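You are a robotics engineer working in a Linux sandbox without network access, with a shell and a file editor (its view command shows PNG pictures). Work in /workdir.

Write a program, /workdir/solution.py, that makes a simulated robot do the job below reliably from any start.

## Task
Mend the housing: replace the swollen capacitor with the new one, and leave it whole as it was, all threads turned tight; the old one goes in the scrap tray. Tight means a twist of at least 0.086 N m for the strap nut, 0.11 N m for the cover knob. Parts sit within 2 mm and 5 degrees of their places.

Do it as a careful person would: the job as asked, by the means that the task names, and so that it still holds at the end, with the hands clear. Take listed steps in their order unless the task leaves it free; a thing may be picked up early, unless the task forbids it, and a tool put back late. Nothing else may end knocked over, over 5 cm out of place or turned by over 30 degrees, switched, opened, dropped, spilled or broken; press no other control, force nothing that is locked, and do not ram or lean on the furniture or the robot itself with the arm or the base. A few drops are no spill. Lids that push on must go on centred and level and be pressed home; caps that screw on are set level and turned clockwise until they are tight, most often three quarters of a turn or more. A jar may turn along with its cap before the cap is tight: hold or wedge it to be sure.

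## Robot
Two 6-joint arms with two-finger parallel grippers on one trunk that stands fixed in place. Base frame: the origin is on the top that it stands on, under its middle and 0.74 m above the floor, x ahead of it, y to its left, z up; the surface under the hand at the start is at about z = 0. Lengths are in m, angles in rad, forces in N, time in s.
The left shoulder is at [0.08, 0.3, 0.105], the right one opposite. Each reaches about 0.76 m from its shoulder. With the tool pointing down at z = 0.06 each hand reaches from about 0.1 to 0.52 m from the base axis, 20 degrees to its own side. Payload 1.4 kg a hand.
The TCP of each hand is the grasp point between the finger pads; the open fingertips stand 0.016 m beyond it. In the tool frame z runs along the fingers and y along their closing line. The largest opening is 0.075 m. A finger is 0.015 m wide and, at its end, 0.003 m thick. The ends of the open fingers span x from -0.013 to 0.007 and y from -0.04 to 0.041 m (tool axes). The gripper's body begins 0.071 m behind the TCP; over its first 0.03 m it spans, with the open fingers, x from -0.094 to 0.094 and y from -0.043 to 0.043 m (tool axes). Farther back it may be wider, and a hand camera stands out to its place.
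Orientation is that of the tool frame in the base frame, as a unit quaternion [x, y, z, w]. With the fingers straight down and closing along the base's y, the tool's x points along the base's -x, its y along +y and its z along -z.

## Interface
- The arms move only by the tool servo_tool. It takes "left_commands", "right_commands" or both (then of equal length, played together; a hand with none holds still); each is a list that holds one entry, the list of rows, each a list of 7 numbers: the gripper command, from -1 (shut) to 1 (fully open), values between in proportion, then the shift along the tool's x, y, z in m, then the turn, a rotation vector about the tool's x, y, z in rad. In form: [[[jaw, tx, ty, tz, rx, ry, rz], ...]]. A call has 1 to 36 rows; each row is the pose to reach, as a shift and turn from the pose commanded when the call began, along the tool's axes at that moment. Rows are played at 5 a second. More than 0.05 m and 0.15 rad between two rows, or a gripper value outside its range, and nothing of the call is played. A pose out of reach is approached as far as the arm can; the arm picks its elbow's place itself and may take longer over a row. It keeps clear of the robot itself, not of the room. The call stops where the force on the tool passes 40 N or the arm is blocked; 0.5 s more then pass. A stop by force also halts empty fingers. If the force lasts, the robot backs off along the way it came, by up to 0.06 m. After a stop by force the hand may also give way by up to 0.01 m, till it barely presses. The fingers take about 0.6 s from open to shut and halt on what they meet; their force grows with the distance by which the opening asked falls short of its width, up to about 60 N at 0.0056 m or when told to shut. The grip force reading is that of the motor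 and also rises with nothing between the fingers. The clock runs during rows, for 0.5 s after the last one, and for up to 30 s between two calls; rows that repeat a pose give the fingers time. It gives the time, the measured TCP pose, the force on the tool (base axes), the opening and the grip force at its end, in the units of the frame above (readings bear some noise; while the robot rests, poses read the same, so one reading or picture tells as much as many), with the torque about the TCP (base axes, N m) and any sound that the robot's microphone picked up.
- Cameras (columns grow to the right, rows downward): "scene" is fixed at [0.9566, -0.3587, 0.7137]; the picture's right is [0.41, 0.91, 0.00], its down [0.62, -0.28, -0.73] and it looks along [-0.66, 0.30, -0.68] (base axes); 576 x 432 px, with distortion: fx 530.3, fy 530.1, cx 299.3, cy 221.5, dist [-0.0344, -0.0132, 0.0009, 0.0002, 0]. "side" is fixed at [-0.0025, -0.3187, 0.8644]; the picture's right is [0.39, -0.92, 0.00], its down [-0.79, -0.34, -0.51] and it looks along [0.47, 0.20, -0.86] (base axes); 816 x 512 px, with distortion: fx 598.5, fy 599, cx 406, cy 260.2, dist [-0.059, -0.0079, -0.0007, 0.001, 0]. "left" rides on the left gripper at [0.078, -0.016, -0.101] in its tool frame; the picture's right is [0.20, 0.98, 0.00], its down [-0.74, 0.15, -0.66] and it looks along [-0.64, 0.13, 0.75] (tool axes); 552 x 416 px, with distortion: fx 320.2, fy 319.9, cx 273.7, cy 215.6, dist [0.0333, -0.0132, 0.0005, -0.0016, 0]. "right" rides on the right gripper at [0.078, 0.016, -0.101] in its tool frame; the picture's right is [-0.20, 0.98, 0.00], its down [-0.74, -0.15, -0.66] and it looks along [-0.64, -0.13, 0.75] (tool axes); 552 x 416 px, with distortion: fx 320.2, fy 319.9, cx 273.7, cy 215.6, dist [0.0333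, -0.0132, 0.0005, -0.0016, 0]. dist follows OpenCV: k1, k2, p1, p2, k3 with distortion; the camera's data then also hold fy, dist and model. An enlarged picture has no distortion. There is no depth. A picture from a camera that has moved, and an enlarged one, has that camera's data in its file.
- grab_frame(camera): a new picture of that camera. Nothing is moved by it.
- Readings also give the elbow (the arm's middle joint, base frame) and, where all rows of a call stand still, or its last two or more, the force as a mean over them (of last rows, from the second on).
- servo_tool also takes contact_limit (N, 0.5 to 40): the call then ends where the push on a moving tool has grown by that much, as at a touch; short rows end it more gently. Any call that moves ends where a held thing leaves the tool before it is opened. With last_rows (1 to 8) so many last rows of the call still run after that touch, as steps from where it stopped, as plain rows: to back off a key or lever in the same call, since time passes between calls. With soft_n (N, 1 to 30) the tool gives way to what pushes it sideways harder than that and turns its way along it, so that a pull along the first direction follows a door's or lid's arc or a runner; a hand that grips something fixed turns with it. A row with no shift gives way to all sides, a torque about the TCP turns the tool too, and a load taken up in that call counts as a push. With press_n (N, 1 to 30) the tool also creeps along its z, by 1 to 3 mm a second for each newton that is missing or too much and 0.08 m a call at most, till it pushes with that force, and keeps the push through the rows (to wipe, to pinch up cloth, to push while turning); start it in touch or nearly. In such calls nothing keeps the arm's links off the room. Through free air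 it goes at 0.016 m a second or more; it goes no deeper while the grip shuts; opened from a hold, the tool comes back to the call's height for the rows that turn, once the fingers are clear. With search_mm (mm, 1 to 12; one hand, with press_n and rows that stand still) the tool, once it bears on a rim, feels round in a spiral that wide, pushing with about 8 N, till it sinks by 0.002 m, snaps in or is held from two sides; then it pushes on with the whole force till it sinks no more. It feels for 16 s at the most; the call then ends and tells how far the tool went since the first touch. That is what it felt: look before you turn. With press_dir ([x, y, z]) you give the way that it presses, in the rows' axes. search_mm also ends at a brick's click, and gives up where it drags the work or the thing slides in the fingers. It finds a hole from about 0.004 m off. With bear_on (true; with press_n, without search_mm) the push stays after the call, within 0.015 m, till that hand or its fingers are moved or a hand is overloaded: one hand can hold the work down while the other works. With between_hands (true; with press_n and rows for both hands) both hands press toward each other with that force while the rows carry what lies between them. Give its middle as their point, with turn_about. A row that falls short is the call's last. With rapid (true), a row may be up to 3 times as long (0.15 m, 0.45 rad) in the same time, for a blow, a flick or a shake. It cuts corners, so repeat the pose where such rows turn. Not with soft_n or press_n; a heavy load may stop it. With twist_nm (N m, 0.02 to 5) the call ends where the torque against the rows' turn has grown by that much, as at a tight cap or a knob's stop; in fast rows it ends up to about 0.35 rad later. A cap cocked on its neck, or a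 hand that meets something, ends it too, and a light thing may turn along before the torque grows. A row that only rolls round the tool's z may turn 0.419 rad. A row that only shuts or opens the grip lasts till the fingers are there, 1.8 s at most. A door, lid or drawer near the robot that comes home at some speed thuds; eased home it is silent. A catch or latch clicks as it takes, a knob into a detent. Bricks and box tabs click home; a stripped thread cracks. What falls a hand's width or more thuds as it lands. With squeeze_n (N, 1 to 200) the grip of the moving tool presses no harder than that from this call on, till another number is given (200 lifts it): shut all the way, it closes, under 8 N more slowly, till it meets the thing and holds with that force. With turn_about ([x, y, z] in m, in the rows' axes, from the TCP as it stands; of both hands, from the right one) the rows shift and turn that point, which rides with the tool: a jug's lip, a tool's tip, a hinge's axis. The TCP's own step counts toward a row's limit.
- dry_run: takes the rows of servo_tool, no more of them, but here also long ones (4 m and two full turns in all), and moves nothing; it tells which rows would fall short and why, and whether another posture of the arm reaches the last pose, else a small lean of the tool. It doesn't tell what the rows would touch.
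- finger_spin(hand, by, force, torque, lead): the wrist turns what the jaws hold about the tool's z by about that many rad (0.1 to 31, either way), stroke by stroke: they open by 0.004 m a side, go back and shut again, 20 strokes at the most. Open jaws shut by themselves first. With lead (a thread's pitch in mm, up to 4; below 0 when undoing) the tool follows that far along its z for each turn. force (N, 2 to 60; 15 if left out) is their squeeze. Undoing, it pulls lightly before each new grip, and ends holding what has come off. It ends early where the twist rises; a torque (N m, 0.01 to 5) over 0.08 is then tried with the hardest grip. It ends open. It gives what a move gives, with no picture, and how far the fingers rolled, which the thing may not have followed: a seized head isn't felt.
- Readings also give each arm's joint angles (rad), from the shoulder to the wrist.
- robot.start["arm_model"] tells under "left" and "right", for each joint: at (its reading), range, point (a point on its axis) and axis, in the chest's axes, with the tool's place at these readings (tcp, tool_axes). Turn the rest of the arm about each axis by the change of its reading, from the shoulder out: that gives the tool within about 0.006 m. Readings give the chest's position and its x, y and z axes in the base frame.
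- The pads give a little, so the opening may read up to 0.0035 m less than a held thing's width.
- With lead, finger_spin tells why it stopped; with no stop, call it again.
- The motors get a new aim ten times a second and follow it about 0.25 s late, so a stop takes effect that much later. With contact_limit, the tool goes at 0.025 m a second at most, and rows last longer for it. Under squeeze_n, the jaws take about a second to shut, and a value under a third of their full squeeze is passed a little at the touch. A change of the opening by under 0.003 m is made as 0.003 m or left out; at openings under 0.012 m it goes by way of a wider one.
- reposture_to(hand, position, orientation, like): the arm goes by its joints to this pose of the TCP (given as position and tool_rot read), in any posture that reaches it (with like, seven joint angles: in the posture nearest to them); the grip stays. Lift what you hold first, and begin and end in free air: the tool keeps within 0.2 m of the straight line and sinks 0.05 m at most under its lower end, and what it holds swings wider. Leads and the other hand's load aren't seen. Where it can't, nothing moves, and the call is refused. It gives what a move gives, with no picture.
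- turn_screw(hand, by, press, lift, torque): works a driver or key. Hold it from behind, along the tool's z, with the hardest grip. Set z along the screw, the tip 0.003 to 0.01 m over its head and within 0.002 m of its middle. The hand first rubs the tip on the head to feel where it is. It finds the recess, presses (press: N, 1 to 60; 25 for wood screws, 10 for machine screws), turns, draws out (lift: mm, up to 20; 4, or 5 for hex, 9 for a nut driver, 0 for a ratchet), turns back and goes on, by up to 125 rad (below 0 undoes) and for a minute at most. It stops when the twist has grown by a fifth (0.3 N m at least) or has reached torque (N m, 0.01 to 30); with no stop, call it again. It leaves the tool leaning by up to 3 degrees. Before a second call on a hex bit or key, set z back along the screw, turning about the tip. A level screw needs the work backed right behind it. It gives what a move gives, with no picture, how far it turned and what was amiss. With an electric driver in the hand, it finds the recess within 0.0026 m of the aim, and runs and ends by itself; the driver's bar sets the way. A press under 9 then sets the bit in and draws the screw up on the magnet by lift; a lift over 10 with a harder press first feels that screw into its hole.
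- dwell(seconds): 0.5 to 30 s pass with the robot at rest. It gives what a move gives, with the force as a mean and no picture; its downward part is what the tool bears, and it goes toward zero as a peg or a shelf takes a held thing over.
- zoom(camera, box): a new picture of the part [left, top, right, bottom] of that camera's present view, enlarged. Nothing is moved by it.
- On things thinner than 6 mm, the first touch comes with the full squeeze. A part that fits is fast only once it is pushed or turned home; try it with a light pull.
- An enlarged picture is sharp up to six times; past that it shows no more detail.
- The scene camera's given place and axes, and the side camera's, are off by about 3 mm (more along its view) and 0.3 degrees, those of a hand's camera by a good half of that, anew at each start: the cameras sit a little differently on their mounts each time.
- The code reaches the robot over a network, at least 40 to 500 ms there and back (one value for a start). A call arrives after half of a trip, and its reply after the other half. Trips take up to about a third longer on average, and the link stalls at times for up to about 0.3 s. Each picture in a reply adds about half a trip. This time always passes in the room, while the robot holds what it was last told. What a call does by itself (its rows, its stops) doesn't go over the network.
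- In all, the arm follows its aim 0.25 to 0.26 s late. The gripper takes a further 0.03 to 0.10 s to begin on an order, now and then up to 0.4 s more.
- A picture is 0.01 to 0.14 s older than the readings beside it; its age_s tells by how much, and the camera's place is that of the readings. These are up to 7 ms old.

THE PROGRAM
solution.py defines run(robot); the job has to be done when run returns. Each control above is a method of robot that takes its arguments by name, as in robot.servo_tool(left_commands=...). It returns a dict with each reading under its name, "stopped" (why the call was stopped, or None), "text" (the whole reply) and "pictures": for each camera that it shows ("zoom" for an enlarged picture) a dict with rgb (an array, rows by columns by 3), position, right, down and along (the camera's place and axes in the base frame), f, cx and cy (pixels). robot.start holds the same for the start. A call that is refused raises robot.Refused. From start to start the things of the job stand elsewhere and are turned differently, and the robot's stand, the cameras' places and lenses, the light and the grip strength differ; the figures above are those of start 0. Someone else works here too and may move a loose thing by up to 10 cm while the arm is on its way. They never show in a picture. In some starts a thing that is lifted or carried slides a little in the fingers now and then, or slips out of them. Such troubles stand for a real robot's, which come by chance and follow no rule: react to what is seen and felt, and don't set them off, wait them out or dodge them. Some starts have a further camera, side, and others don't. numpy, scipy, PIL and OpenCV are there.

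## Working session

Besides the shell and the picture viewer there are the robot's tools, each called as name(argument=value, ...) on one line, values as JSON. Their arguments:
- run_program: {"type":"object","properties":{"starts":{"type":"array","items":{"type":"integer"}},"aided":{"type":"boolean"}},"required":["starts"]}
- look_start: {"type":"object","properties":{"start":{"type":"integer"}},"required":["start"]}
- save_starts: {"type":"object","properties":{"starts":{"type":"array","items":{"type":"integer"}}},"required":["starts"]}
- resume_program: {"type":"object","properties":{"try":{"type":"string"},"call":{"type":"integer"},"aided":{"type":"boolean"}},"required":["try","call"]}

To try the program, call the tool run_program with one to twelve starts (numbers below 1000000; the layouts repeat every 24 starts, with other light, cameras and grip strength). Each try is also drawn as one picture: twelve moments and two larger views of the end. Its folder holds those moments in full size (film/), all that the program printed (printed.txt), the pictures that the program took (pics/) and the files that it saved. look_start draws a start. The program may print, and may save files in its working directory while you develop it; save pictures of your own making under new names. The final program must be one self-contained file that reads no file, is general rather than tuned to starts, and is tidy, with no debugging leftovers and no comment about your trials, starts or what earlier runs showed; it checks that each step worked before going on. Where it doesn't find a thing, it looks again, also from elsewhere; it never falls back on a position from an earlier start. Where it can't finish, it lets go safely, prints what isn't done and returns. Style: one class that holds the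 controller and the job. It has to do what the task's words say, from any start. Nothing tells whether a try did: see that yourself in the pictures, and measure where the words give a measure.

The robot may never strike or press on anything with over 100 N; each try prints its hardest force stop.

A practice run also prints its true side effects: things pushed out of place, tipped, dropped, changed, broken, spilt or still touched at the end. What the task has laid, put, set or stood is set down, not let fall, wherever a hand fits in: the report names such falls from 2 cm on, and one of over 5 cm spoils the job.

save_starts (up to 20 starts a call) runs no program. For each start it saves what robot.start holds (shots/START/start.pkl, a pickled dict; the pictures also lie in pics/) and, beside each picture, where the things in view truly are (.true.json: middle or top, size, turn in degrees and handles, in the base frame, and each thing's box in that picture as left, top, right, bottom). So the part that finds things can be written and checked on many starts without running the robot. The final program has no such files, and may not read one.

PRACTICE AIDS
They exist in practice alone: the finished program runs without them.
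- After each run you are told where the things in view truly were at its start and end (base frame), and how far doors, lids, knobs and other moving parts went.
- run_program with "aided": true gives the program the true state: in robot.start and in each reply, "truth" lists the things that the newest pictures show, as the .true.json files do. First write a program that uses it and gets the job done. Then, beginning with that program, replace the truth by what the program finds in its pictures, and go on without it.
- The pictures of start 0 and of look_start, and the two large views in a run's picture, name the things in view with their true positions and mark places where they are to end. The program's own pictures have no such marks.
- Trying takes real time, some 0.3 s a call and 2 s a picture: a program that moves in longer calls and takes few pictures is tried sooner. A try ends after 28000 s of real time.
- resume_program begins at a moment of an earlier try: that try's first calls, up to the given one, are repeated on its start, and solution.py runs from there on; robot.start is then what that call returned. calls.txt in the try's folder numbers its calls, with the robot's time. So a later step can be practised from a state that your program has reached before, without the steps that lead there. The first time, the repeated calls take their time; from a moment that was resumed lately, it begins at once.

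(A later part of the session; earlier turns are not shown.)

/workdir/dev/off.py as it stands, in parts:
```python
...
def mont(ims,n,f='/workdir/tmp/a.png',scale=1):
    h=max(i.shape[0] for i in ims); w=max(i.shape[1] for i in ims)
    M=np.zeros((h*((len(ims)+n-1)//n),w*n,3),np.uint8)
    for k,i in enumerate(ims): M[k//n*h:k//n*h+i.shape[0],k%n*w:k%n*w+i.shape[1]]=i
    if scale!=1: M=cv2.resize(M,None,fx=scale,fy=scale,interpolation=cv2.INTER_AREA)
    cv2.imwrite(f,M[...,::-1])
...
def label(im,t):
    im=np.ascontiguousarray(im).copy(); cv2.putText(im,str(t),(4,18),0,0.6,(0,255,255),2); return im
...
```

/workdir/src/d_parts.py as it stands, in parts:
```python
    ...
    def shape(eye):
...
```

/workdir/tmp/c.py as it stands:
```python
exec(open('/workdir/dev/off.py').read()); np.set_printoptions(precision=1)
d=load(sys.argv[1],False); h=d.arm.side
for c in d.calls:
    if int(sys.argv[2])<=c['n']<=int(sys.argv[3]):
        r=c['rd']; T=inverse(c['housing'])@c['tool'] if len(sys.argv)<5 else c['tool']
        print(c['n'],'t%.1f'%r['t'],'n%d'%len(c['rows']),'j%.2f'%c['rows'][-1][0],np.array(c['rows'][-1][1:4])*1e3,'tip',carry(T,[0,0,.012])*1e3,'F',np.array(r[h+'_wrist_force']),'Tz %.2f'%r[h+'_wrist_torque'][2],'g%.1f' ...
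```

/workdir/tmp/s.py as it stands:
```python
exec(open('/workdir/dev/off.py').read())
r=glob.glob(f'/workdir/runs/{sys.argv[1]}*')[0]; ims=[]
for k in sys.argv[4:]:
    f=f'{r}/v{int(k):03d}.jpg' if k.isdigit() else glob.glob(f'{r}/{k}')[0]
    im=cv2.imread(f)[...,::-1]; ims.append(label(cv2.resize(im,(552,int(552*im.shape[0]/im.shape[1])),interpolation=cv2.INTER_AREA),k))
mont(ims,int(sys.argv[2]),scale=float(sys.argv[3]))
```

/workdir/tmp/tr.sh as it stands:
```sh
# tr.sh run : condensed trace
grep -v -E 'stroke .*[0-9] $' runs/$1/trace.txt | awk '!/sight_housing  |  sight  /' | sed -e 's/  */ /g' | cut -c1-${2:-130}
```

```bash
cd /workdir; for s in 3 11; do bash tmp/tr.sh 032_start$s | grep -v -E 'sight_held .* sup (1|0.9|0.8[5-9])|STEP (0|1|2) |call stopped in row .*torque|sight_seated'; echo; done; sed -n '/STEP 6/,$p' runs/032_start19/trace.txt | cut -c1-150 | head -60
```

```text
5 12 find_camera sup 0.97 n84 v1
12 24 == STEP 3 stand the new capacitor ready real 36
17 30 sight_flat board d[4.5 6.8 0. ] r[ 0. 0. 89.2] sup 0.67 n256 v6 err[-4. 2. 0.]
19 30 spot new capacitor d[33.1 19.1 10.6] r[ 58.9 -69.1 -49.7] sup 0.93 n129 v8 err[ 1. 3. -4.]
29 46 grasp new capacitor 38.4/37.5 lean 9
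31 47 sight_held False new capacitor d[0. 0. 0.] r[0. 0. 0.] sup 0.44 n94 v11
33 52 sight_held False new capacitor d[0. 0. 0.] r[0. 0. 0.] sup 0.45 n94 v12
35 55 release new capacitor table [301.3 228.3 11.2] tilt 90
42 62 spot new capacitor d[-0.9 0. -2.8] r[-2. 1.6 0.2] sup 0.97 n137 v14 err[ 1. 1. -2.]
52 76 grasp new capacitor 37.5/37.5 lean 51
58 87 release new capacitor table [295.1 244.2 -0.1] tilt 0
62 90 == STEP 4 take the knob off real 92
114 219 release knob table [334.2 290.3 0.2] tilt 0
117 223 == STEP 5 take the cover off real 195
126 235 grasp cover 25.5/28.0 lean 17
133 246 release cover table [324.1 81.1 -1.7] tilt 0
139 252 sight_housing False housing d[0. 0. 0.] r[0. 0. 0.] sup 0.68 n426 v27 err[ 2. 1. -1.] mis 2
145 266 == STEP 6 take the nut 1 off real 226
193 388 release nut 1 table [413.1 324.8 -2.6] tilt 0
196 391 == STEP 7 take the nut 2 off real 312
240 509 release nut 2 table [374.1 310.2 -2.3] tilt 0
243 513 == STEP 8 take the strap off real 400
251 524 grasp strap 23.2/23.5 lean 6
258 535 release strap table [258.2 191.8 -2.7] tilt 0
261 538 == STEP 9 put the old capacitor in the tray real 418
269 549 grasp old capacitor 37.0/37.5 lean 6
272 553 call None heard: pop F [-1.3 0.4 -3. ] Tz -0.02
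276 562 sight_flat tray d[31.7 4. 0. ] r[ 0. 0. 173.6] sup 0.64 n138 v44 err[10. -9. 0.]
276 562 spot tray d[ -0.3 -10. 0. ] r[0. 0. 0.4] sup 0.64 n138 v44 err[10. -9. 0.]
283 575 release old capacitor table [653.2 39.8 11.3] tilt 37
289 582 == STEP 10 fit the new capacitor real 452
293 590 sight False new capacitor d[0. 0. 0.] r[0. 0. 0.] sup 0.06 n102 v46 err[ 52. -48. -2.]
293 590 !! Mishap the new capacitor is not where it was @ put_on>fetch>pick
297 594 spot new capacitor d[-51.9 48.4 2.9] r[ -0. -0. -179.9] sup 0.97 n40 v48 err[1. 1. 1.]
309 612 grasp new capacitor 45.3/37.5 lean 6
309 612 !! Mishap the fingers missed the new capacitor @ put_on>fetch>pick>grasp>grasp
313 617 spot new capacitor d[-17.2 6.9 19.5] r[-110.3 64.4 -126.6] sup 0.96 n120 v52 err[ 1. 2. -1.]
323 630 grasp new capacitor 36.1/37.0 lean 0
330 641 release new capacitor table [329.9 242.1 17.4] tilt 90
344 659 grasp new capacitor 19.3/20.0 lean 51
350 669 release new capacitor table [311.9 198.7 -1.2] tilt 0
364 686 grasp new capacitor 37.0/37.5 lean 6
373 699 press 7 -> 3.7 off [0.3 0.4] F [-2.5 1.3 5.8]
374 701 call None heard: snap F [ 0.3 -0.7 13.8] Tz 0.01
374 701 press 22 -> -1.0 off [0.5 1. ] F [ 0.3 -0.7 13.8]
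374 701 release new capacitor housing [ 0. -31.2 18. ] tilt 0
379 704 == STEP 11 fit the strap real 531

6 17 find_camera sup 0.94 n84 v1
13 29 == STEP 3 stand the new capacitor ready real 37
19 37 sight_flat board d[-9.3 0.4 0. ] r[ 0. 0. -4.9] sup 0.73 n206 v6 err[-6. -2. 0.]
20 37 spot new capacitor d[-11.2 17.3 19.8] r[91. 18.9 16.3] sup 0.98 n119 v7 err[-4. -4. -2.]
33 56 grasp new capacitor 37.4/37.5 lean 28
40 82 call None left hand out of reach, approached as far as the arm can: row 3 (row 3: the arm would meet the robot F [0.3 1.1 3.
40 82 release new capacitor table [111.1 84. 10. ] tilt 90
54 100 grasp new capacitor 36.2/37.0 lean 28
60 112 release new capacitor table [103.6 80. 10.1] tilt 90
74 132 grasp new capacitor 37.4/37.5 lean 49
80 146 release new capacitor table [142. 67.3 4.6] tilt 0
84 149 == STEP 4 take the knob off real 143
128 275 !! Mishap a place is out of the arm's reach @ take_off>unscrew>draw_out>slide
132 284 release knob table [103.8 -49.5 -0.3] tilt 0
135 288 == STEP 5 take the cover off real 250
145 301 grasp cover 25.8/28.0 lean 17
151 312 release cover table [234.9 135.9 0.5] tilt 0
163 331 == STEP 6 take the nut 1 off real 281
210 460 release nut 1 table [293.6 59.1 0.4] tilt 0
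213 463 == STEP 7 take the nut 2 off real 373
262 592 release nut 2 table [139.9 -82.4 -1.3] tilt 0
265 596 == STEP 8 take the strap off real 470
275 609 grasp strap 23.2/23.5 lean 6
279 614 sight_held strap d[-1.9 0.3 -0.7] r[-0.2 2.7 0.3] sup 0.78 n122 v45
282 619 release strap table [ 60.1 -99.2 -1. ] tilt 0
285 622 == STEP 9 put the old capacitor in the tray real 488
295 634 grasp old capacitor 37.1/37.5 lean 6
297 636 call None heard: pop F [-0.3 0.2 -1.1] Tz 0.02
300 642 sight_flat tray d[16.8 19.2 0. ] r[ 0. 0. 88.9] sup 0.60 n175 v47 err[18. -3. -0.]
300 642 spot tray d[ 20.8 -12.8 0. ] r[0. 0. 0.1] sup 0.60 n175 v47 err[18. -3. -0.]
305 648 release old capacitor table [264. 384.8 6.6] tilt 0
308 652 == STEP 10 fit the new capacitor real 507
318 666 grasp new capacitor 37.1/37.5 lean 6
327 677 press 7 -> 3.9 off [-0.1 0.1] F [ 2.5 -0.3 11. ]
328 680 call None heard: snap F [ 1.6 0.1 14.7] Tz 0.01
328 680 press 22 -> -0.4 off [-0.6 0.9] F [ 1.6 0.1 14.7]
328 680 release new capacitor housing [ 0. -31.2 18. ] tilt 0
333 683 == STEP 11 fit the strap real 526
336 688 sight False strap d[0. 0. 0.] r[0. 0. 0.] sup 0.05 n174 v55 err[ 5. -0. -1.]
336 688 !! Mishap the strap is not where it was @ put_on>fetch>pick
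339 691 spot False strap d[0. 0. 0.] r[0. 0. 0.] err[ 5. -0. -1.]
345 709 spot False strap d[0. 0. 0.] r[0. 0. 0.] err[71. -2. -1.]
347 711 spot False strap d[0. 0. 0.] r[0. 0. 0.] err[71. -2. -1.]
349 717 sight_flat board d[-1.8 -1.5 0. ] r[0. 0. 3.2] sup 0.75 n257 v59 err[-7. -4. -0.]
349 717 spot False strap d[0. 0. 0.] r[0. 0. 0.] sup 0.75 n257 v59 err[71. -2. -1.]
353 719 spot strap d[-69. 9.6 8.4] r[ -10.2 -14.4 -164.4] sup 0.82 n64 v62 err[3. 9. 7.]
353 719 !! Unfinished the strap lies where the hand cannot take it @ put_on>fetch>stand_up>first_grip

145 251 == STEP 6 take the nut 1 off real 203
148 259   sight_housing  housing d[-1.  -0.5  0. ] r[0.  0.  0.1] sup 0.91 n248 v28 err[-1.  2. -1.] mis 4
155 269   stroke 3.69 pull 0 raised 0.0 dz 1.0 gap 16.2 Tz -0.05 
157 273   sight_housing  housing d[0.3 0.6 0. ] r[ 0.   0.  -0.5] sup 0.91 n263 v29 err[-1.  3. -1.] mis 12
159 278   stroke 3.69 pull 0 raised 0.5 dz -0.5 gap 16.8 Tz -0.04 
162 287   stroke 3.69 pull 0 raised 0.9 dz 0.8 gap 17.0 Tz -0.05 
165 296   stroke 3.69 pull 0 raised 1.4 dz -1.4 gap 16.2 Tz 0.00 
168 305   stroke 3.69 pull 0 raised 1.9 dz -0.0 gap 16.8 Tz 0.00 
170 309   sight_housing  housing d[-0.  -0.2  0. ] r[0.  0.  0.1] sup 0.89 n267 v30 err[-1.  2. -1.] mis 5
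172 315   stroke 3.70 pull 6 raised 2.4 dz 0.9 gap 17.0 Tz 0.04 
175 324   stroke 3.69 pull 6 raised 2.8 dz 0.7 gap 16.2 Tz -0.01 
178 334   stroke 3.70 pull 6 raised 3.3 dz 0.9 gap 16.8 Tz -0.05 
181 343   stroke 3.70 pull 6 raised 3.8 dz 0.4 gap 17.0 Tz 0.01 
183 347   sight_housing  housing d[0.1 0.1 0. ] r[ 0.   0.  -0.1] sup 0.88 n262 v31 err[-1.  2. -1.] mis 3
185 353   stroke 3.69 pull 6 raised 4.2 dz -0.2 gap 16.2 Tz -0.03 
188 362   stroke 3.70 pull 6 raised 4.7 dz 5.9 gap 16.8 Tz 0.02 
192 369   sight_held  nut 1 d[ 1.4  0.1 -2.8] r[-0.   1.3  0. ] sup 0.94 n49 v32
194 372  release nut 1 table [ 339.  -326.4   -0.7] tilt 0
197 376 == STEP 7 take the nut 2 off real 286
200 383   sight_housing  housing d[0.3 0.1 0. ] r[ 0.  0. -0.] sup 0.90 n378 v33 err[-1.  2. -1.] mis 4
207 394   stroke 3.70 pull 0 raised 0.0 dz -3.8 gap 16.4 Tz -0.03 
210 399   sight_housing  housing d[0.2 0.3 0. ] r[0.  0.  0.9] sup 0.78 n336 v34 err[-0.  3. -1.] mis 136
213 406   stroke 3.72 pull 0 raised 0.5 dz 1.3 gap 0.0 Tz -0.01 
213 406 !! Mishap the fingers missed the nut 2 @ take_off>unscrew
217 418   sight_housing  housing d[ 0.2 -0.2  0. ] r[0.  0.  0.1] sup 0.85 n383 v35 err[-1.  1. -1.] mis 90
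224 428   stroke 3.70 pull 0 raised 0.5 dz -4.6 gap 17.0 Tz 0.01 
227 433   sight_housing  housing d[0.4 0.5 0. ] r[0.  0.  0.2] sup 0.75 n307 v36 err[-1.  1. -1.] mis 229
230 441   stroke 3.69 pull 0 raised 0.9 dz 2.0 gap 0.0 Tz -0.04 
230 441 !! Mishap the fingers missed the nut 2 @ take_off>unscrew
234 453   sight_housing False housing d[0. 0. 0.] r[0. 0. 0.] sup 0.31 n387 v37 err[ -3. -10.  -1.] mis 229
235 453   sight_housing False housing d[0. 0. 0.] r[0. 0. 0.] sup 0.51 n361 v38 err[ -3. -10.  -1.] mis 229
235 453 !! Mishap the housing is not where it was @ take_off>unscrew>reach_into>check_housing
241 462   sight_housing False housing d[0. 0. 0.] r[0. 0. 0.] sup 0.05 n371 v39 err[-140. -210.   -1.] mis 229
243 465   sight_housing False housing d[0. 0. 0.] r[0. 0. 0.] sup 0.08 n506 v40 err[-140. -210.   -1.] mis 229
245 470   sight_housing False housing d[0. 0. 0.] r[0. 0. 0.] sup 0.04 n371 v41 err[-140. -210.   -1.] mis 229
247 473   sight_housing False housing d[0. 0. 0.] r[0. 0. 0.] sup 0.06 n362 v42 err[-140. -210.   -1.] mis 229
253 479   sight_housing False housing d[0. 0. 0.] r[0. 0. 0.] sup 0.06 n344 v43 err[  38. -200.   -1.] mis 229
255 482   sight_housing False housing d[0. 0. 0.] r[0. 0. 0.] sup 0.08 n477 v44 err[  38. -200.   -1.] mis 229
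257 487   sight_housing False housing d[0. 0. 0.] r[0. 0. 0.] sup 0.03 n408 v45 err[  38. -200.   -1.] mis 229
259 490   sight_housing False housing d[0. 0. 0.] r[0. 0. 0.] sup 0.06 n349 v46 err[  38. -200.   -1.] mis 229
266 497   sight_housing False housing d[0. 0. 0.] r[0. 0. 0.] sup 0.08 n318 v47 err[  90. -190.   -1.] mis 229
268 500   sight_housing False housing d[0. 0. 0.] r[0. 0. 0.] sup 0.07 n509 v48 err[  90. -190.   -1.] mis 229
270 505   sight_housing False housing d[0. 0. 0.] r[0. 0. 0.] sup 0.03 n372 v49 err[  90. -190.   -1.] mis 229
273 509   sight_housing False housing d[0. 0. 0.] r[0. 0. 0.] sup 0.07 n325 v50 err[  90. -190.   -1.] mis 229
```

```bash
cd /workdir; python3 tmp/c.py 032_start19 197 236 | cut -c1-200; python3 tmp/s.py 032_start19 3 0.8 33 34 35 36 37 38
```

```text
197 t375.9 n4 j-0.23 [ -8.7  -4.1 -45.3] tip [-90.  -56.8  43.3] F [ 0.  -0.4 -1.6] Tz 0.01 g28.8 L [-3.5 -6.5 -3.7  5.5 -0.3 -4. ] 
198 t377.1 n1 j-0.36 [0. 0. 0.] tip [-89.7 -57.1  44.2] F [-0.5 -1.1 -2.5] Tz 0.00 g25.8 L [-3.5 -6.5  0.3  2.  -2.  -4. ] 
199 t383.3 n23 j-0.36 [-125.2   17.6  -11.6] tip [ 30.1 -32.   89.8] F [ 4.3 -0.2  1.7] Tz 0.00 g25.8 L [ 3.5  6.5 -0.8  5.5  2.  -0.3] 
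201 t384.5 n1 j-0.36 [ 3.6  0.4 10.8] tip [ 30.2 -30.4  78.8] F [0.7 0.4 1.6] Tz -0.01 g25.8 L [ 0.7  6.5 -0.7 -0.8 -0.1 -4. ] 
202 t385.4 n1 j-0.36 [-2.5  2.2 -3.9] tip [ 29.8 -31.   80.2] F [1.5 0.2 0. ] Tz 0.05 g25.8 L [-0.8  5.9 -9.   3.  -2.  -1. ] 
203 t386.7 n3 j-0.36 [ 3.5 -1.5 17.5] tip [ 30.1 -32.2  71.5] F [2.7 0.5 6.7] Tz 0.00 g25.8 L [ 1.3  6.5  9.  -5.5 -2.   4. ] 
204 t387.6 n1 j-0.36 [3.1 0.3 4. ] tip [ 30.8 -31.7  70.8] F [1.6 1.2 6.2] Tz 0.02 g25.8 L [ 3.5  6.5  9.  -5.5 -0.9  4. ] 
205 t388.4 n1 j-0.36 [1.1 0.2 3.7] tip [ 31.1 -31.9  70. ] F [-5.5 -0.8  1.5] Tz 0.04 g25.8 L [ 3.5  6.5  9.  -5.5  1.9  3.1] 
206 t389.3 n1 j-0.36 [ 1.4 -0.3  2.8] tip [ 34.1 -32.   62. ] F [ 0.5 -0.5  4.1] Tz 0.02 g25.6 L [ 1.  -5.2  6.   5.5  2.  -4. ] 
207 t393.9 n15 j-1.00 [ 1.3  7.  -5.6] tip [ 31.  -33.1  63.2] F [-5.9 -0.6 -0.1] Tz -0.03 g16.4 L [  1.5 -11.8  -0.3  -0.3 -10.7  -8.4] rs
209 t398.9 n15 j-0.36 [-0.6  6.2  0.2] tip [ 31.7 -44.8  60.2] F [-1.5 -3.2  1.1] Tz 0.05 g24.1 L [ 3.5 -6.5 -4.4  5.5 -2.   4. ] r
212 t401.6 n2 j-0.36 [ 11.3 -10.7  -7.6] tip [ 30.3 -46.3  61.3] F [ 3.4 -4.6  1.1] Tz 0.06 g23.9 L [ 3.5 -6.5  5.   5.5 -2.  -4. ] 
213 t406.3 n15 j-1.00 [12.2  3.3 -9.4] tip [32.7 -3.  69.2] F [ 2.7 -0.2  0.5] Tz -0.01 g0.0 L [-18.8   5.7  -4.7 -18.6 110.2   0.5] rs
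215 t408.9 n1 j-0.36 [0. 0. 0.] tip [32.6 -3.5 68.8] F [-1.7 -0.5 -1.2] Tz 0.04 g23.9 L [-3.5  5.1 -4.9 -5.5  2.   0.5] 
216 t417.6 n35 j-0.36 [ 15.1  10.1 -29.4] tip [ 27.3 -26.9  89.6] F [3.6 0.5 1.2] Tz 0.02 g23.9 L [-3.5 -6.2  1.  -5.5  2.   2.1] 
218 t419.1 n2 j-0.36 [-0.2  3.6 10.9] tip [ 30.5 -31.8  81.2] F [-1.2  0.3  0.3] Tz 0.05 g23.9 L [-0.6 -2.8  6.8 -5.2  2.   1.9] 
219 t420.0 n1 j-0.36 [ 2.3  0.8 -1.3] tip [ 30.8 -30.4  80.5] F [-1.7  0.2 -1.3] Tz 0.04 g23.9 L [ 1.6 -0.3 -2.7 -1.2  2.   2.8] 
220 t421.3 n3 j-0.36 [ 2.7 -2.1 18. ] tip [ 31.8 -31.4  71.4] F [-0.2 -0.1  2.7] Tz -0.03 g23.9 L [ 0.7  6.5  9.  -5.5  1.7  0.1] 
221 t422.1 n1 j-0.36 [ 0.8 -0.8  3.9] tip [ 31.7 -31.7  70.4] F [-0.8 -0.5  4.6] Tz -0.02 g23.9 L [ 1.7  6.5  9.  -5.5  1.5 -1.7] 
222 t423.0 n1 j-0.36 [ 1.3 -0.8  2.7] tip [ 31.8 -31.8  70.2] F [2.1 0.6 9.1] Tz -0.06 g23.9 L [ 3.5  6.5  9.  -5.5  1.6  4. ] 
223 t423.9 n1 j-0.36 [ 0.9 -0.8  2.6] tip [ 31.8 -31.5  70. ] F [0.2 0.1 8.6] Tz 0.01 g23.9 L [ 2.4  6.5  9.  -5.5 -0.4  3.9] 
224 t428.2 n15 j-1.00 [ 0.9  7.4 -2.9] tip [ 32.  -29.9  62.9] F [-4.8 -0.6 -0.4] Tz 0.01 g17.0 L [ 2.9 -7.2 -9.3  9.   9.1 -2.8] rs
226 t433.3 n15 j-0.36 [-1.1  5.9  0.3] tip [ 24.1 -48.7  58.9] F [-1.8 -3.9 -0.8] Tz 0.07 g23.9 L [ 3.5 -6.5 -9.   5.5 -2.   4. ] r
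229 t436.2 n3 j-0.36 [ 15.7  -2.6 -14.1] tip [ 25.  -49.   60.3] F [ 2.2 -6.7 -2.2] Tz 0.12 g23.7 L [ 3.5 -6.5 -9.   5.5 -2.   2.8] 
230 t441.1 n15 j-1.00 [15.9  2.3 -8.8] tip [ 45.2 -30.3  69.9] F [-0.7 -6.8 -2. ] Tz -0.04 g0.0 L [ 2.8  6.3 -2.7 51.  26.3 -8.1] rs
232 t443.6 n1 j-0.36 [0. 0. 0.] tip [42.  -2.5 71.3] F [-2.1  0.3 -0.5] Tz 0.01 g23.9 L [-3.5  6.5  1.1  5.5  2.  -4. ] 
233 t452.7 n36 j-0.36 [ 15.4  15.3 -24.9] tip [ 32.  -25.8  94.4] F [ 2.1 -0.1  1.3] Tz 0.02 g23.9 L [-0.2  6.5  7.5 -2.2  2.   4. ] 
236 t458.2 n18 j-0.36 [ -73.8 -152.4 -139.7] tip [-124.2   15.4  237.4] F [ 1.2 -0.4  2. ] Tz -0.05 g23.9 L [-3.5 -6.5  9.   3.9 -2.  -4. ] 
```

View /workdir/tmp/a.png

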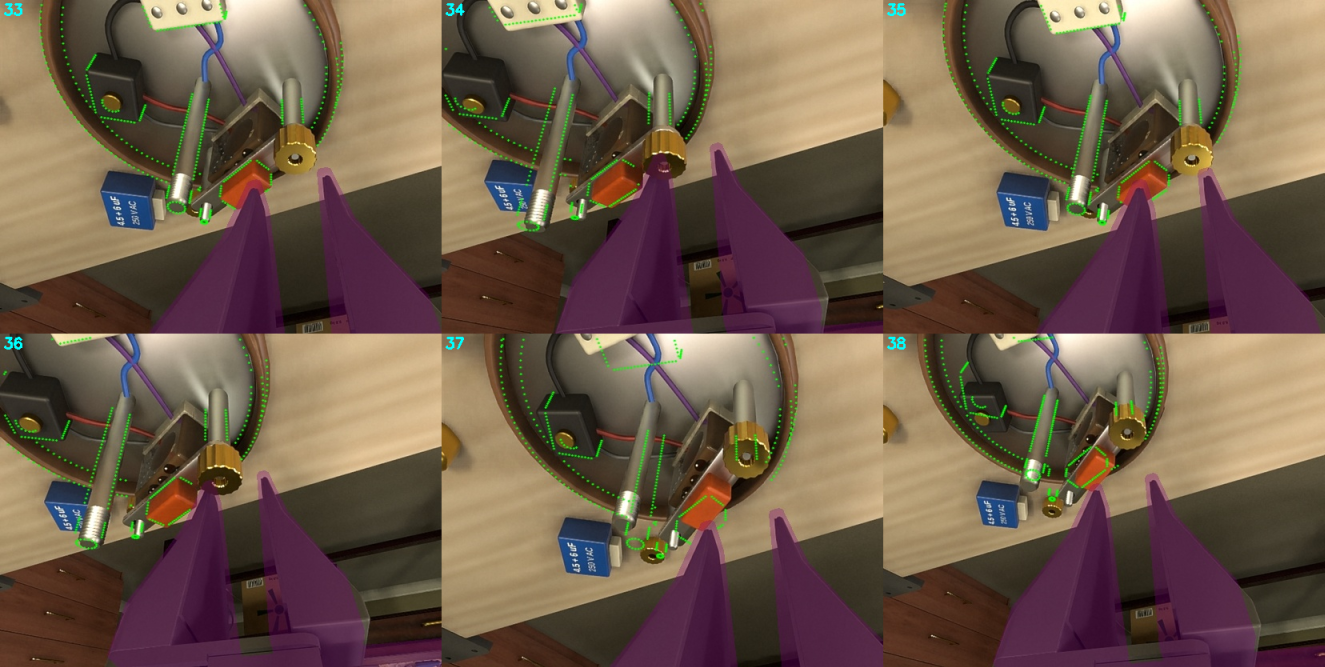

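```bash
cd /workdir; ls runs/032_start3/v0[45]*; python3 tmp/s.py 032_start3 4 0.6 7 8 9 10 11 12 14 46 48 49 50 52; cp tmp/a.png tmp/b.png; python3 tmp/s.py 032_start11 4 0.6 45 55 56 57 58 59 62 film/11*; sed -n '/STEP 3/,/STEP 4/p' runs/032_start19/trace.txt | cut -c1-150
```

```text
runs/032_start3/v040.jpg
runs/032_start3/v041.jpg
runs/032_start3/v042.jpg
runs/032_start3/v043.jpg
runs/032_start3/v044.jpg
runs/032_start3/v045.jpg
runs/032_start3/v046.jpg
runs/032_start3/v048.jpg
runs/032_start3/v049.jpg
runs/032_start3/v050.jpg
runs/032_start3/v052.jpg
runs/032_start3/v053.jpg
runs/032_start3/v054.jpg
runs/032_start3/v055.jpg
runs/032_start3/v056.jpg
runs/032_start3/v057.jpg
runs/032_start3/v058.jpg
runs/032_start3/v059.jpg
12 18 == STEP 3 stand the new capacitor ready real 24
17 24   sight_flat False board d[0. 0. 0.] r[0. 0. 0.] sup 0.59 n178 v6 err[6. 3. 0.]
18 24   spot  new capacitor d[ -3.4 -24.1   6.8] r[  12.4  -90.4 -141.8] sup 1.00 n102 v7 err[-1.  1.  1.]
23 33   sight  new capacitor d[ 4.3 -0.2  0.9] r[-1.2  0.2 -0.4] sup 0.99 n131 v8 err[4. 1. 1.]
27 37   sight  new capacitor d[6.3 1.8 2.4] r[-0.  -0.   0.1] sup 0.88 n123 v9 err[10.  3.  4.]
28 39    call stopped in row 1 (right hand): the force on the tool passed  F [-11.   -1.9   0.8] Tz -0.04
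28 39 !! Mishap a move was cut short: stopped in row 1 (right hand): the force on the tool passed its limit at 40 N (the readings are from after the s
37 47   sight  new capacitor d[-9.2 -3.5 -3.6] r[-2.6  6.7 -4.9] sup 0.82 n130 v10 err[ 3.  0. -0.]
41 50   sight  new capacitor d[-0.4 -1.  -2.2] r[ 0.8 -1.  -3.8] sup 0.75 n129 v11 err[ 4. -1. -2.]
52 64  grasp new capacitor 37.2/37.0 lean 51
54 66   sight_held False new capacitor d[0. 0. 0.] r[0. 0. 0.] sup 0.50 n74 v12
56 72   sight_held False new capacitor d[0. 0. 0.] r[0. 0. 0.] sup 0.62 n65 v13
58 75  release new capacitor table [ 320.2 -313.8   11.9] tilt 91
66 83   spot  new capacitor d[-12.6  10.8 -28. ] r[-101.    74.7  123.5] sup 0.86 n102 v16 err[-1.  3. -8.]
66 83 == STEP 4 take the knob off real 76[ WARN:0@0.169] global loadsave.cpp:275 findDecoder imread_('/workdir/runs/032_start3/v007.jpg'): can't open/read file: check file path/integrity
Traceback (most recent call last):
  File "/workdir/tmp/s.py", line 5, in <module>
    im=cv2.imread(f)[...,::-1]; ims.append(label(cv2.resize(im,(552,int(552*im.shape[0]/im.shape[1])),interpolation=cv2.INTER_AREA),k))
       ~~~~~~~~~~~~~^^^^^^^^^^
TypeError: 'NoneType' object is not subscriptable
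[ WARN:0@0.188] global loadsave.cpp:275 findDecoder imread_('/workdir/runs/032_start11/v056.jpg'): can't open/read file: check file path/integrity
Traceback (most recent call last):
  File "/workdir/tmp/s.py", line 5, in <module>
    im=cv2.imread(f)[...,::-1]; ims.append(label(cv2.resize(im,(552,int(552*im.shape[0]/im.shape[1])),interpolation=cv2.INTER_AREA),k))
       ~~~~~~~~~~~~~^^^^^^^^^^
TypeError: 'NoneType' object is not subscriptable
```

```bash
cd /workdir; cat > tmp/s.py <<'E'
exec(open('/workdir/dev/off.py').read())
ims=[]; r=None
for k in sys.argv[3:]:
    if '_start' in k: r=glob.glob(f'/workdir/runs/{k}')[0]; tag=k.split('start')[1]; continue
    f=glob.glob(f'{r}/v{int(k):03d}.jpg' if k.isdigit() else f'{r}/{k}')
    if not f: print('none',k); continue
    im=cv2.imread(f[0])[...,::-1]; ims.append(label(cv2.resize(im,(552,int(552*im.shape[0]/im.shape[1])),interpolation=cv2.INTER_AREA),tag+':'+k))
mont(ims,int(sys.argv[1]),scale=float(sys.argv[2]))
E
python3 tmp/s.py 5 0.52 032_start3 8 9 10 11 12 46 48 49 50 52 032_start19 7 8 9 10 11 12 13 16 032_start20 12 42 032_start11 45 55 59 62 'film/11*'; cat dev/off.py
```

```text
"""offline helpers: exec(open('dev/off.py').read())"""
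import sys,pickle,glob,json,time
exec(''.join(open(f).read() for f in sorted(glob.glob('/workdir/src/[a-d]_*.py'))))
np.set_printoptions(precision=2, suppress=True, linewidth=170)
def toolof(rd,h): return pose(rd[h+'_position'],Rotation.from_quat(rd[h+'_tool_rot']).as_matrix())
def blindfingers(v,M,gap,grow=0.002):
    for s in finger_solids(gap):
        P=carry(M,s); L=carry(inverse(v.pose),P)
        paint(v,v.blind,P,grow*v.focal[0]/0.13)
def draw(v,shape=None,place=None,s=2,col=(0,255,0),im=None,blind=True):
    if im is None:
        im=v.rgb.copy()
        if blind: im[v.blind>0]=(im[v.blind>0]*0.7+[40,0,40]).astype(np.uint8)
        im=cv2.resize(im,None,fx=s,fy=s,interpolation=cv2.INTER_CUBIC)
    if shape is not None:
        for u in trace(v,shape,place)[1]: cv2.circle(im,tuple(np.round(((u+.5)*s-.5)*16).astype(int)),14,col,-1,cv2.LINE_AA,4)
    return im
def mont(ims,n,f='/workdir/tmp/a.png',scale=1):
    h=max(i.shape[0] for i in ims); w=max(i.shape[1] for i in ims)
    M=np.zeros((h*((len(ims)+n-1)//n),w*n,3),np.uint8)
    for k,i in enumerate(ims): M[k//n*h:k//n*h+i.shape[0],k%n*w:k%n*w+i.shape[1]]=i
    if scale!=1: M=cv2.resize(M,None,fx=scale,fy=scale,interpolation=cv2.INTER_AREA)
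    cv2.imwrite(f,M[...,::-1])
def tune(items,shape,PD,keys,spread,its=4,reach=.0008,sd=1.0):
    """items: list of [view,place]; refines PD and the places"""
    P0=dict(PD)
    for it in range(its):
        n=len(keys); A=np.eye(n)/sd**2; b=np.array([P0[k]-PD[k] for k in keys])/sd**2; back=[]; allg=[]
        for v,pl in items:
            rates,gaps,cl,gr=measure_edges(v,shape,pl,reach); X0=trace(v,shape,pl)[0]; D=[]
            H=np.zeros((n+6,n+6)); r=np.zeros(n+6)
            for k in keys:
                PD[k]+=1e-5; X1=trace(v,shape,pl)[0]; PD[k]-=1e-5
                if len(X1)!=len(X0) or len(gaps)==0: break
                D.append(((X1-X0)*rates[:,:3]).sum(1)/1e-5)
            else:
                no=np.hypot(.4*gr,.0001); Jm=np.c_[np.array(D).T,rates]; w=cl/(1+(gaps/no/2)**2)**2/no**2/4
                H=Jm.T@(Jm*w[:,None]); r=Jm.T@(gaps*w); allg.append(gaps[cl>.5])
            H[n:,n:]+=np.diag(1/np.square(spread)); Hi=np.linalg.inv(H[n:,n:]); K=H[:n,n:]@Hi
            A+=H[:n,:n]-K@H[n:,:n]; b+=r[:n]-K@r[n:]; back.append((Hi,H[n:,:n],r[n:]))
        d=np.linalg.solve(A,b)
        for k,x in zip(keys,d): PD[k]+=x
        for item,(Hi,B,r) in zip(items,back): item[1]=nudged(item[1],Hi@(r-B@d))
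        print('median gap %.3f'%(np.median(np.abs(np.concatenate(allg)))*1000),{k:round(float(PD[k]),2) for k in keys})
    print('sd',dict(zip(keys,np.sqrt(np.diag(np.linalg.inv(A))).round(2).tolist())))
def load(run):
    d=pickle.load(open(glob.glob(f'/workdir/runs/{run}/log.pkl')[0],'rb')); V=[]
    for x in d['views']:
        v=SimpleNamespace(**x); v.image=cv2.GaussianBlur(np.log(v.rgb.astype(np.float32)+16),(0,0),0.9); V.append(v)
    d['views']=V; return SimpleNamespace(**d)
def label(im,t):
    im=np.ascontiguousarray(im).copy(); cv2.putText(im,str(t),(4,18),0,0.6,(0,255,255),2); return im
def truths(k):
    T={}
    for f in glob.glob(f'/workdir/shots/{k}/pics/*.true.json'):
        for t in json.load(open(f))['things']: T[t['name']]=t
    return T
KINDS={k:globals()[k] for k in 'HOUSING TRAY BOARD LEAFLET COVER KNOB NUT STRAP CAPACITOR SWOLLEN'.split()}
class Un(pickle.Unpickler):
    def persistent_load(s,k): return KINDS[k]
def load(run,images=True):
    d=Un(open(glob.glob(f'/workdir/runs/{run}*/log.pkl')[0],'rb')).load(); V={}
    for x in d['views']:
        v=SimpleNamespace(**x); V[v.n]=v
        if images: v.image=cv2.GaussianBlur(np.log(v.rgb.astype(np.float32)+16),(0,0),0.9)
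    d['views']=V; return SimpleNamespace(**d)
```

View /workdir/tmp/a.png

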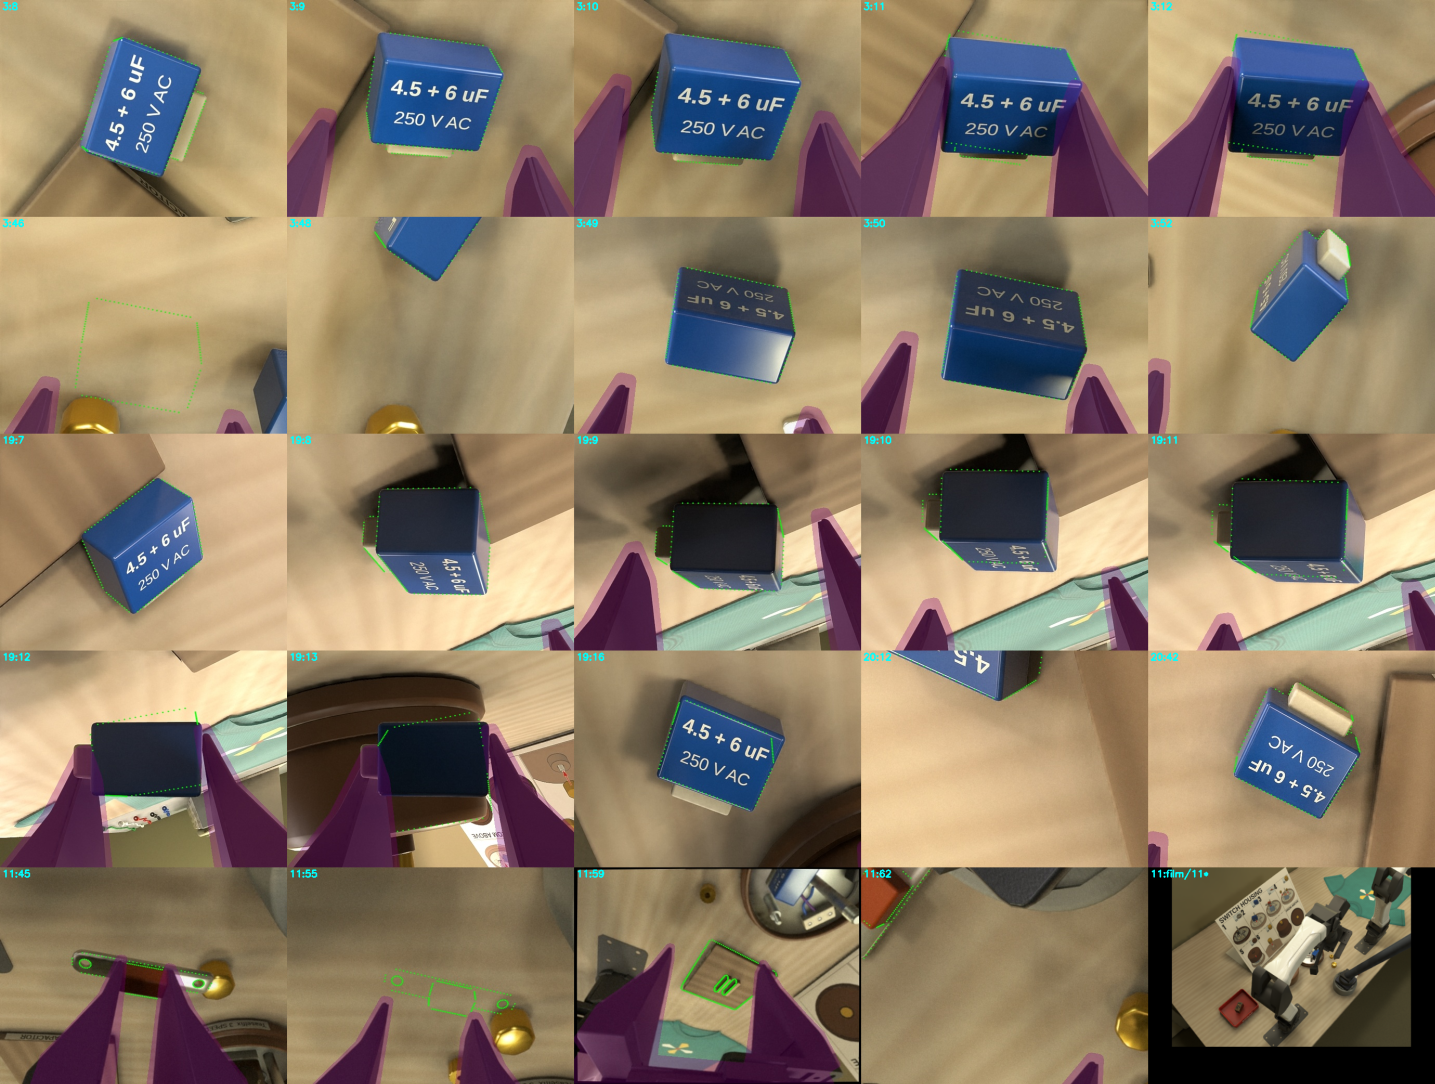

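```bash
cd /workdir; grep -A12 'STEP 9' runs/032_start1/trace.txt | cut -c1-140; n=$(grep 'grasp old' runs/032_start1/trace.txt | head -1 | cut -d' ' -f1); python3 tmp/c.py 032_start1 $n $((n+26)) | cut -c1-120; echo; python3 tmp/c.py 032_start19 22 30 w | cut -c1-200; sed -n '/STEP 10/,/Mishap the fing/p' runs/032_start3/trace.txt | cut -c1-140
```

```text
260 586 == STEP 9 put the old capacitor in the tray real 448
263 592   sight_housing  housing d[ 0. -0.  0.] r[ 0.  0. -0.] sup 0.90 n432 v41 err[-4. -3. -1.] mis 2
271 602  grasp old capacitor 36.9/37.5 lean 6
277 609  release old capacitor housing [  0.  -31.2  18. ] tilt 0
281 615 !! Mishap the old capacitor does not come off @ scrap>lift_off>draw_out
284 617   sight_housing  housing d[-0.2  0.2  0. ] r[ 0.   0.  -0.1] sup 0.92 n431 v42 err[-4. -3. -1.] mis 33
291 626  grasp old capacitor 37.2/37.5 lean 6
292 628    call None heard: pop F [ 0.6 -0.7 -1.2] Tz -0.02
295 636   sight_flat  tray d[-5.   2.4  0. ] r[  0.    0.  170.1] sup 0.68 n144 v43 err[-2. -8.  0.]
295 636   spot  tray d[ -1.  -11.6   0. ] r[ 0.   0.  88.4] sup 0.68 n144 v43 err[-2. -8.  0.]
298 644   sight_held  old capacitor d[-2.6  0.2 -1. ] r[-0.3 -0.7  0.2] sup 1.00 n64 v44
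303 652  release old capacitor table [635.4 101.4   6.8] tilt 27
311 663 == STEP 10 fit the new capacitor real 505
271 t605.1 n3 j-0.15 [ 1.6 -0.2 14.2] tip [ -0.  -32.4  64.4] F [ 1.  -1.2  0.1] Tz -0.01 g31.6 L [ 1.4 -1.6  5.1 -3.3  
272 t606.0 n1 j-0.15 [-2.2 -0.6  1. ] tip [ -0.7 -31.4  64.6] F [-0.2  1.8 -0.2] Tz -0.01 g31.6 L [-3.1  6.5 -0.9 -3.4 -
273 t606.9 n1 j-0.15 [-0.5 -1.2  0.5] tip [  1.3 -30.7  63.9] F [-1.3  1.5  0. ] Tz -0.01 g31.6 L [-3.5  1.   6.3 -5.5 -
274 t607.9 n1 j-0.15 [ 0.7  2.  -1.7] tip [  0.5 -31.3  64. ] F [ 1.1 -2.6 -0.4] Tz 0.00 g31.6 L [-2.8 -2.9  4.3  1.1 -1
275 t609.2 n1 j-1.00 [0. 0. 0.] tip [  0.2 -31.4  64.2] F [ 1.8 -2.   0.2] Tz 0.05 g23.2 L [-0.9 -2.4  4.1  0.5  1.1 -1.
276 t610.8 n4 j-1.00 [ -2.1  -0.7 -16.3] tip [  1.3 -31.5  77.4] F [ 0.4 -0.2 -1.1] Tz -0.02 g23.2 L [-2.1 -5.6 -5.6  5.
277 t611.7 n1 j-1.00 [-1.3  0.9 -8.4] tip [  1.5 -30.5  86.5] F [-2.3  1.5 -3.3] Tz 0.02 g23.2 L [-2.2 -6.5 -1.4  3.6  2
278 t614.4 n7 j-1.00 [138.1 -59.3  27.2] tip [  62.5 -173.9   50.8] F [ 0.7 -2.8  1.1] Tz -0.02 g23.2 L [ 2.5  6.3  9.  
280 t615.9 n1 j-1.00 [ 3.5 -0.2 -3.3] tip [  61.  -177.8   48.3] F [ 0.3 -2.3  0.6] Tz -0.06 g23.2 L [ 3.5 -6.5  9.  -5.
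281 t617.1 n2 j-1.00 [ 0.5 -0.6 32.9] tip [  62.2 -176.6   22.6] F [ 0.4 -0.3  0.2] Tz 0.02 g23.2 L [-2.5  6.5  9.  -4.1
282 t618.8 n5 j-1.00 [ 1.2 -0.6 18.2] tip [  60.5 -175.4    6.9] F [-0.5 -0.8  3.2] Tz 0.05 g23.2 L [ -4.2  14.9   8.1 -
283 t619.8 n1 j-1.00 [-0.   0.5 -3.9] tip [  60.3 -176.8    7.4] F [-1.   0.6 -0.6] Tz -0.02 g23.2 L [-3.5  6.5  3.  -0.
284 t620.7 n1 j-0.06 [0. 0. 0.] tip [  60.4 -175.5    6.7] F [-0.3 -0.1  0.8] Tz 0.02 g35.1 L [ 0.4  5.   2.5  0.6 -2.  
285 t622.2 n4 j-0.06 [ -3.3   1.2 -48.2] tip [  60.5 -177.1   48.7] F [ 0.7  0.2 -1.4] Tz -0.04 g35.1 L [ 3.5 -4.5 -9.  
286 t623.6 n1 j0.13 [0. 0. 0.] tip [  61.6 -177.    50.5] F [-0.9  0.8 -0.8] Tz 0.01 g42.3 L [ 3.  -4.7 -1.6  1.9 -1.4  
287 t626.1 n7 j0.13 [-105.9  106.2    2.2] tip [ -1.  -31.1  72.9] F [ 0.9 -2.8  1. ] Tz -0.01 g42.3 L [ 0.4 -0.1  7.  -
289 t627.5 n1 j0.13 [-0.8 -0.5 12.1] tip [ -0.7 -31.1  63.2] F [ 0.  -0.3  0.5] Tz -0.01 g42.3 L [-3.3  2.7  9.  -5.5 -2
290 t628.5 n1 j0.13 [-0.  -0.6 -1.5] tip [ -0.5 -30.8  60.6] F [-0.1 -1.3  0.1] Tz -0.02 g42.3 L [-1.2 -6.2  3.7 -0.  -0
291 t629.8 n3 j0.13 [ 2.6 -1.5 15. ] tip [  0.8 -31.   48.5] F [1.  1.6 1. ] Tz 0.03 g42.3 L [ 2.   6.5 -2.4  5.5  2.   
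292 t630.8 n1 j0.13 [-0.1 -1.  -2.3] tip [  0.4 -30.8  48.1] F [-1.1  1.2 -0.6] Tz 0.01 g42.3 L [ 3.1 -1.9 -1.4  0.   1.
293 t631.7 n1 j0.13 [1.2 1.9 0.3] tip [  0.4 -31.1  47.7] F [ 1.1 -1.8  0.8] Tz 0.01 g42.3 L [ 3.  -6.4  4.1  2.2  0.4 -
294 t632.6 n1 j0.13 [-0.6 -0.5 -3. ] tip [  0.2 -31.5  48.3] F [-0.1 -0.2 -1. ] Tz -0.02 g42.3 L [ 1.3 -6.2 -6.   5.5 -0
295 t633.8 n1 j-1.00 [0. 0. 0.] tip [  0.2 -31.6  48.4] F [1.  1.  0.6] Tz 0.03 g37.1 L [ 2.4 -6.  -6.   5.5  1.1 -3.5] 
296 t635.3 n4 j-1.00 [ -1.4   0.4 -12.6] tip [ -0.5 -31.6  51.2] F [-1.3  1.6 -7.8] Tz 0.01 g37.1 L [  1.4 -22.  -24.4  
297 t636.2 n1 j-1.00 [-0.2  0.3 -5. ] tip [  0.8 -31.4  67. ] F [-0.3  0.2 -1.1] Tz 0.02 g37.1 L [ 1.2 -1.9 -8.6  6.9 -2

22 t33.4 n14 j0.41 [-2.3 10.1 42.3] tip [ 706.1 -164.2   58.6] F [-7.2 -1.3 -0.3] Tz -0.03 g52.9 L [ 1.  -2.8  2.4  4.8 -2.   1.6] 
26 t37.4 n3 j0.41 [11.4 -1.  22. ] tip [ 708.8 -158.2   22.8] F [-9.7 -1.2 -2.1] Tz 0.06 g52.9 L [ 0.5 -6.5 -9.   1.6  2.   4. ] 
28 t38.8 n1 j0.41 [ 0.9 -2.6 10.9] tip [ 706.5 -158.8   15.6] F [-11.   -1.9   0.8] Tz -0.04 g52.9 L [0. 0. 0. 0. 0. 0.] 
289 582 == STEP 10 fit the new capacitor real 452
293 590   sight False new capacitor d[0. 0. 0.] r[0. 0. 0.] sup 0.06 n102 v46 err[ 52. -48.  -2.]
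293 590 !! Mishap the new capacitor is not where it was @ put_on>fetch>pick
297 594   spot  new capacitor d[-51.9  48.4   2.9] r[  -0.    -0.  -179.9] sup 0.97 n40 v48 err[1. 1. 1.]
300 600   sight  new capacitor d[ 2.2 -0.2 -3.5] r[ 0.   0.  -0.2] sup 1.00 n102 v49 err[ 3.  0. -2.]
302 602   sight  new capacitor d[ 1.  -0.3  0.3] r[0. 0. 0.] sup 1.00 n102 v50 err[ 4.  0. -2.]
309 612  grasp new capacitor 45.3/37.5 lean 6
309 612 !! Mishap the fingers missed the new capacitor @ put_on>fetch>pick>grasp>grasp
```

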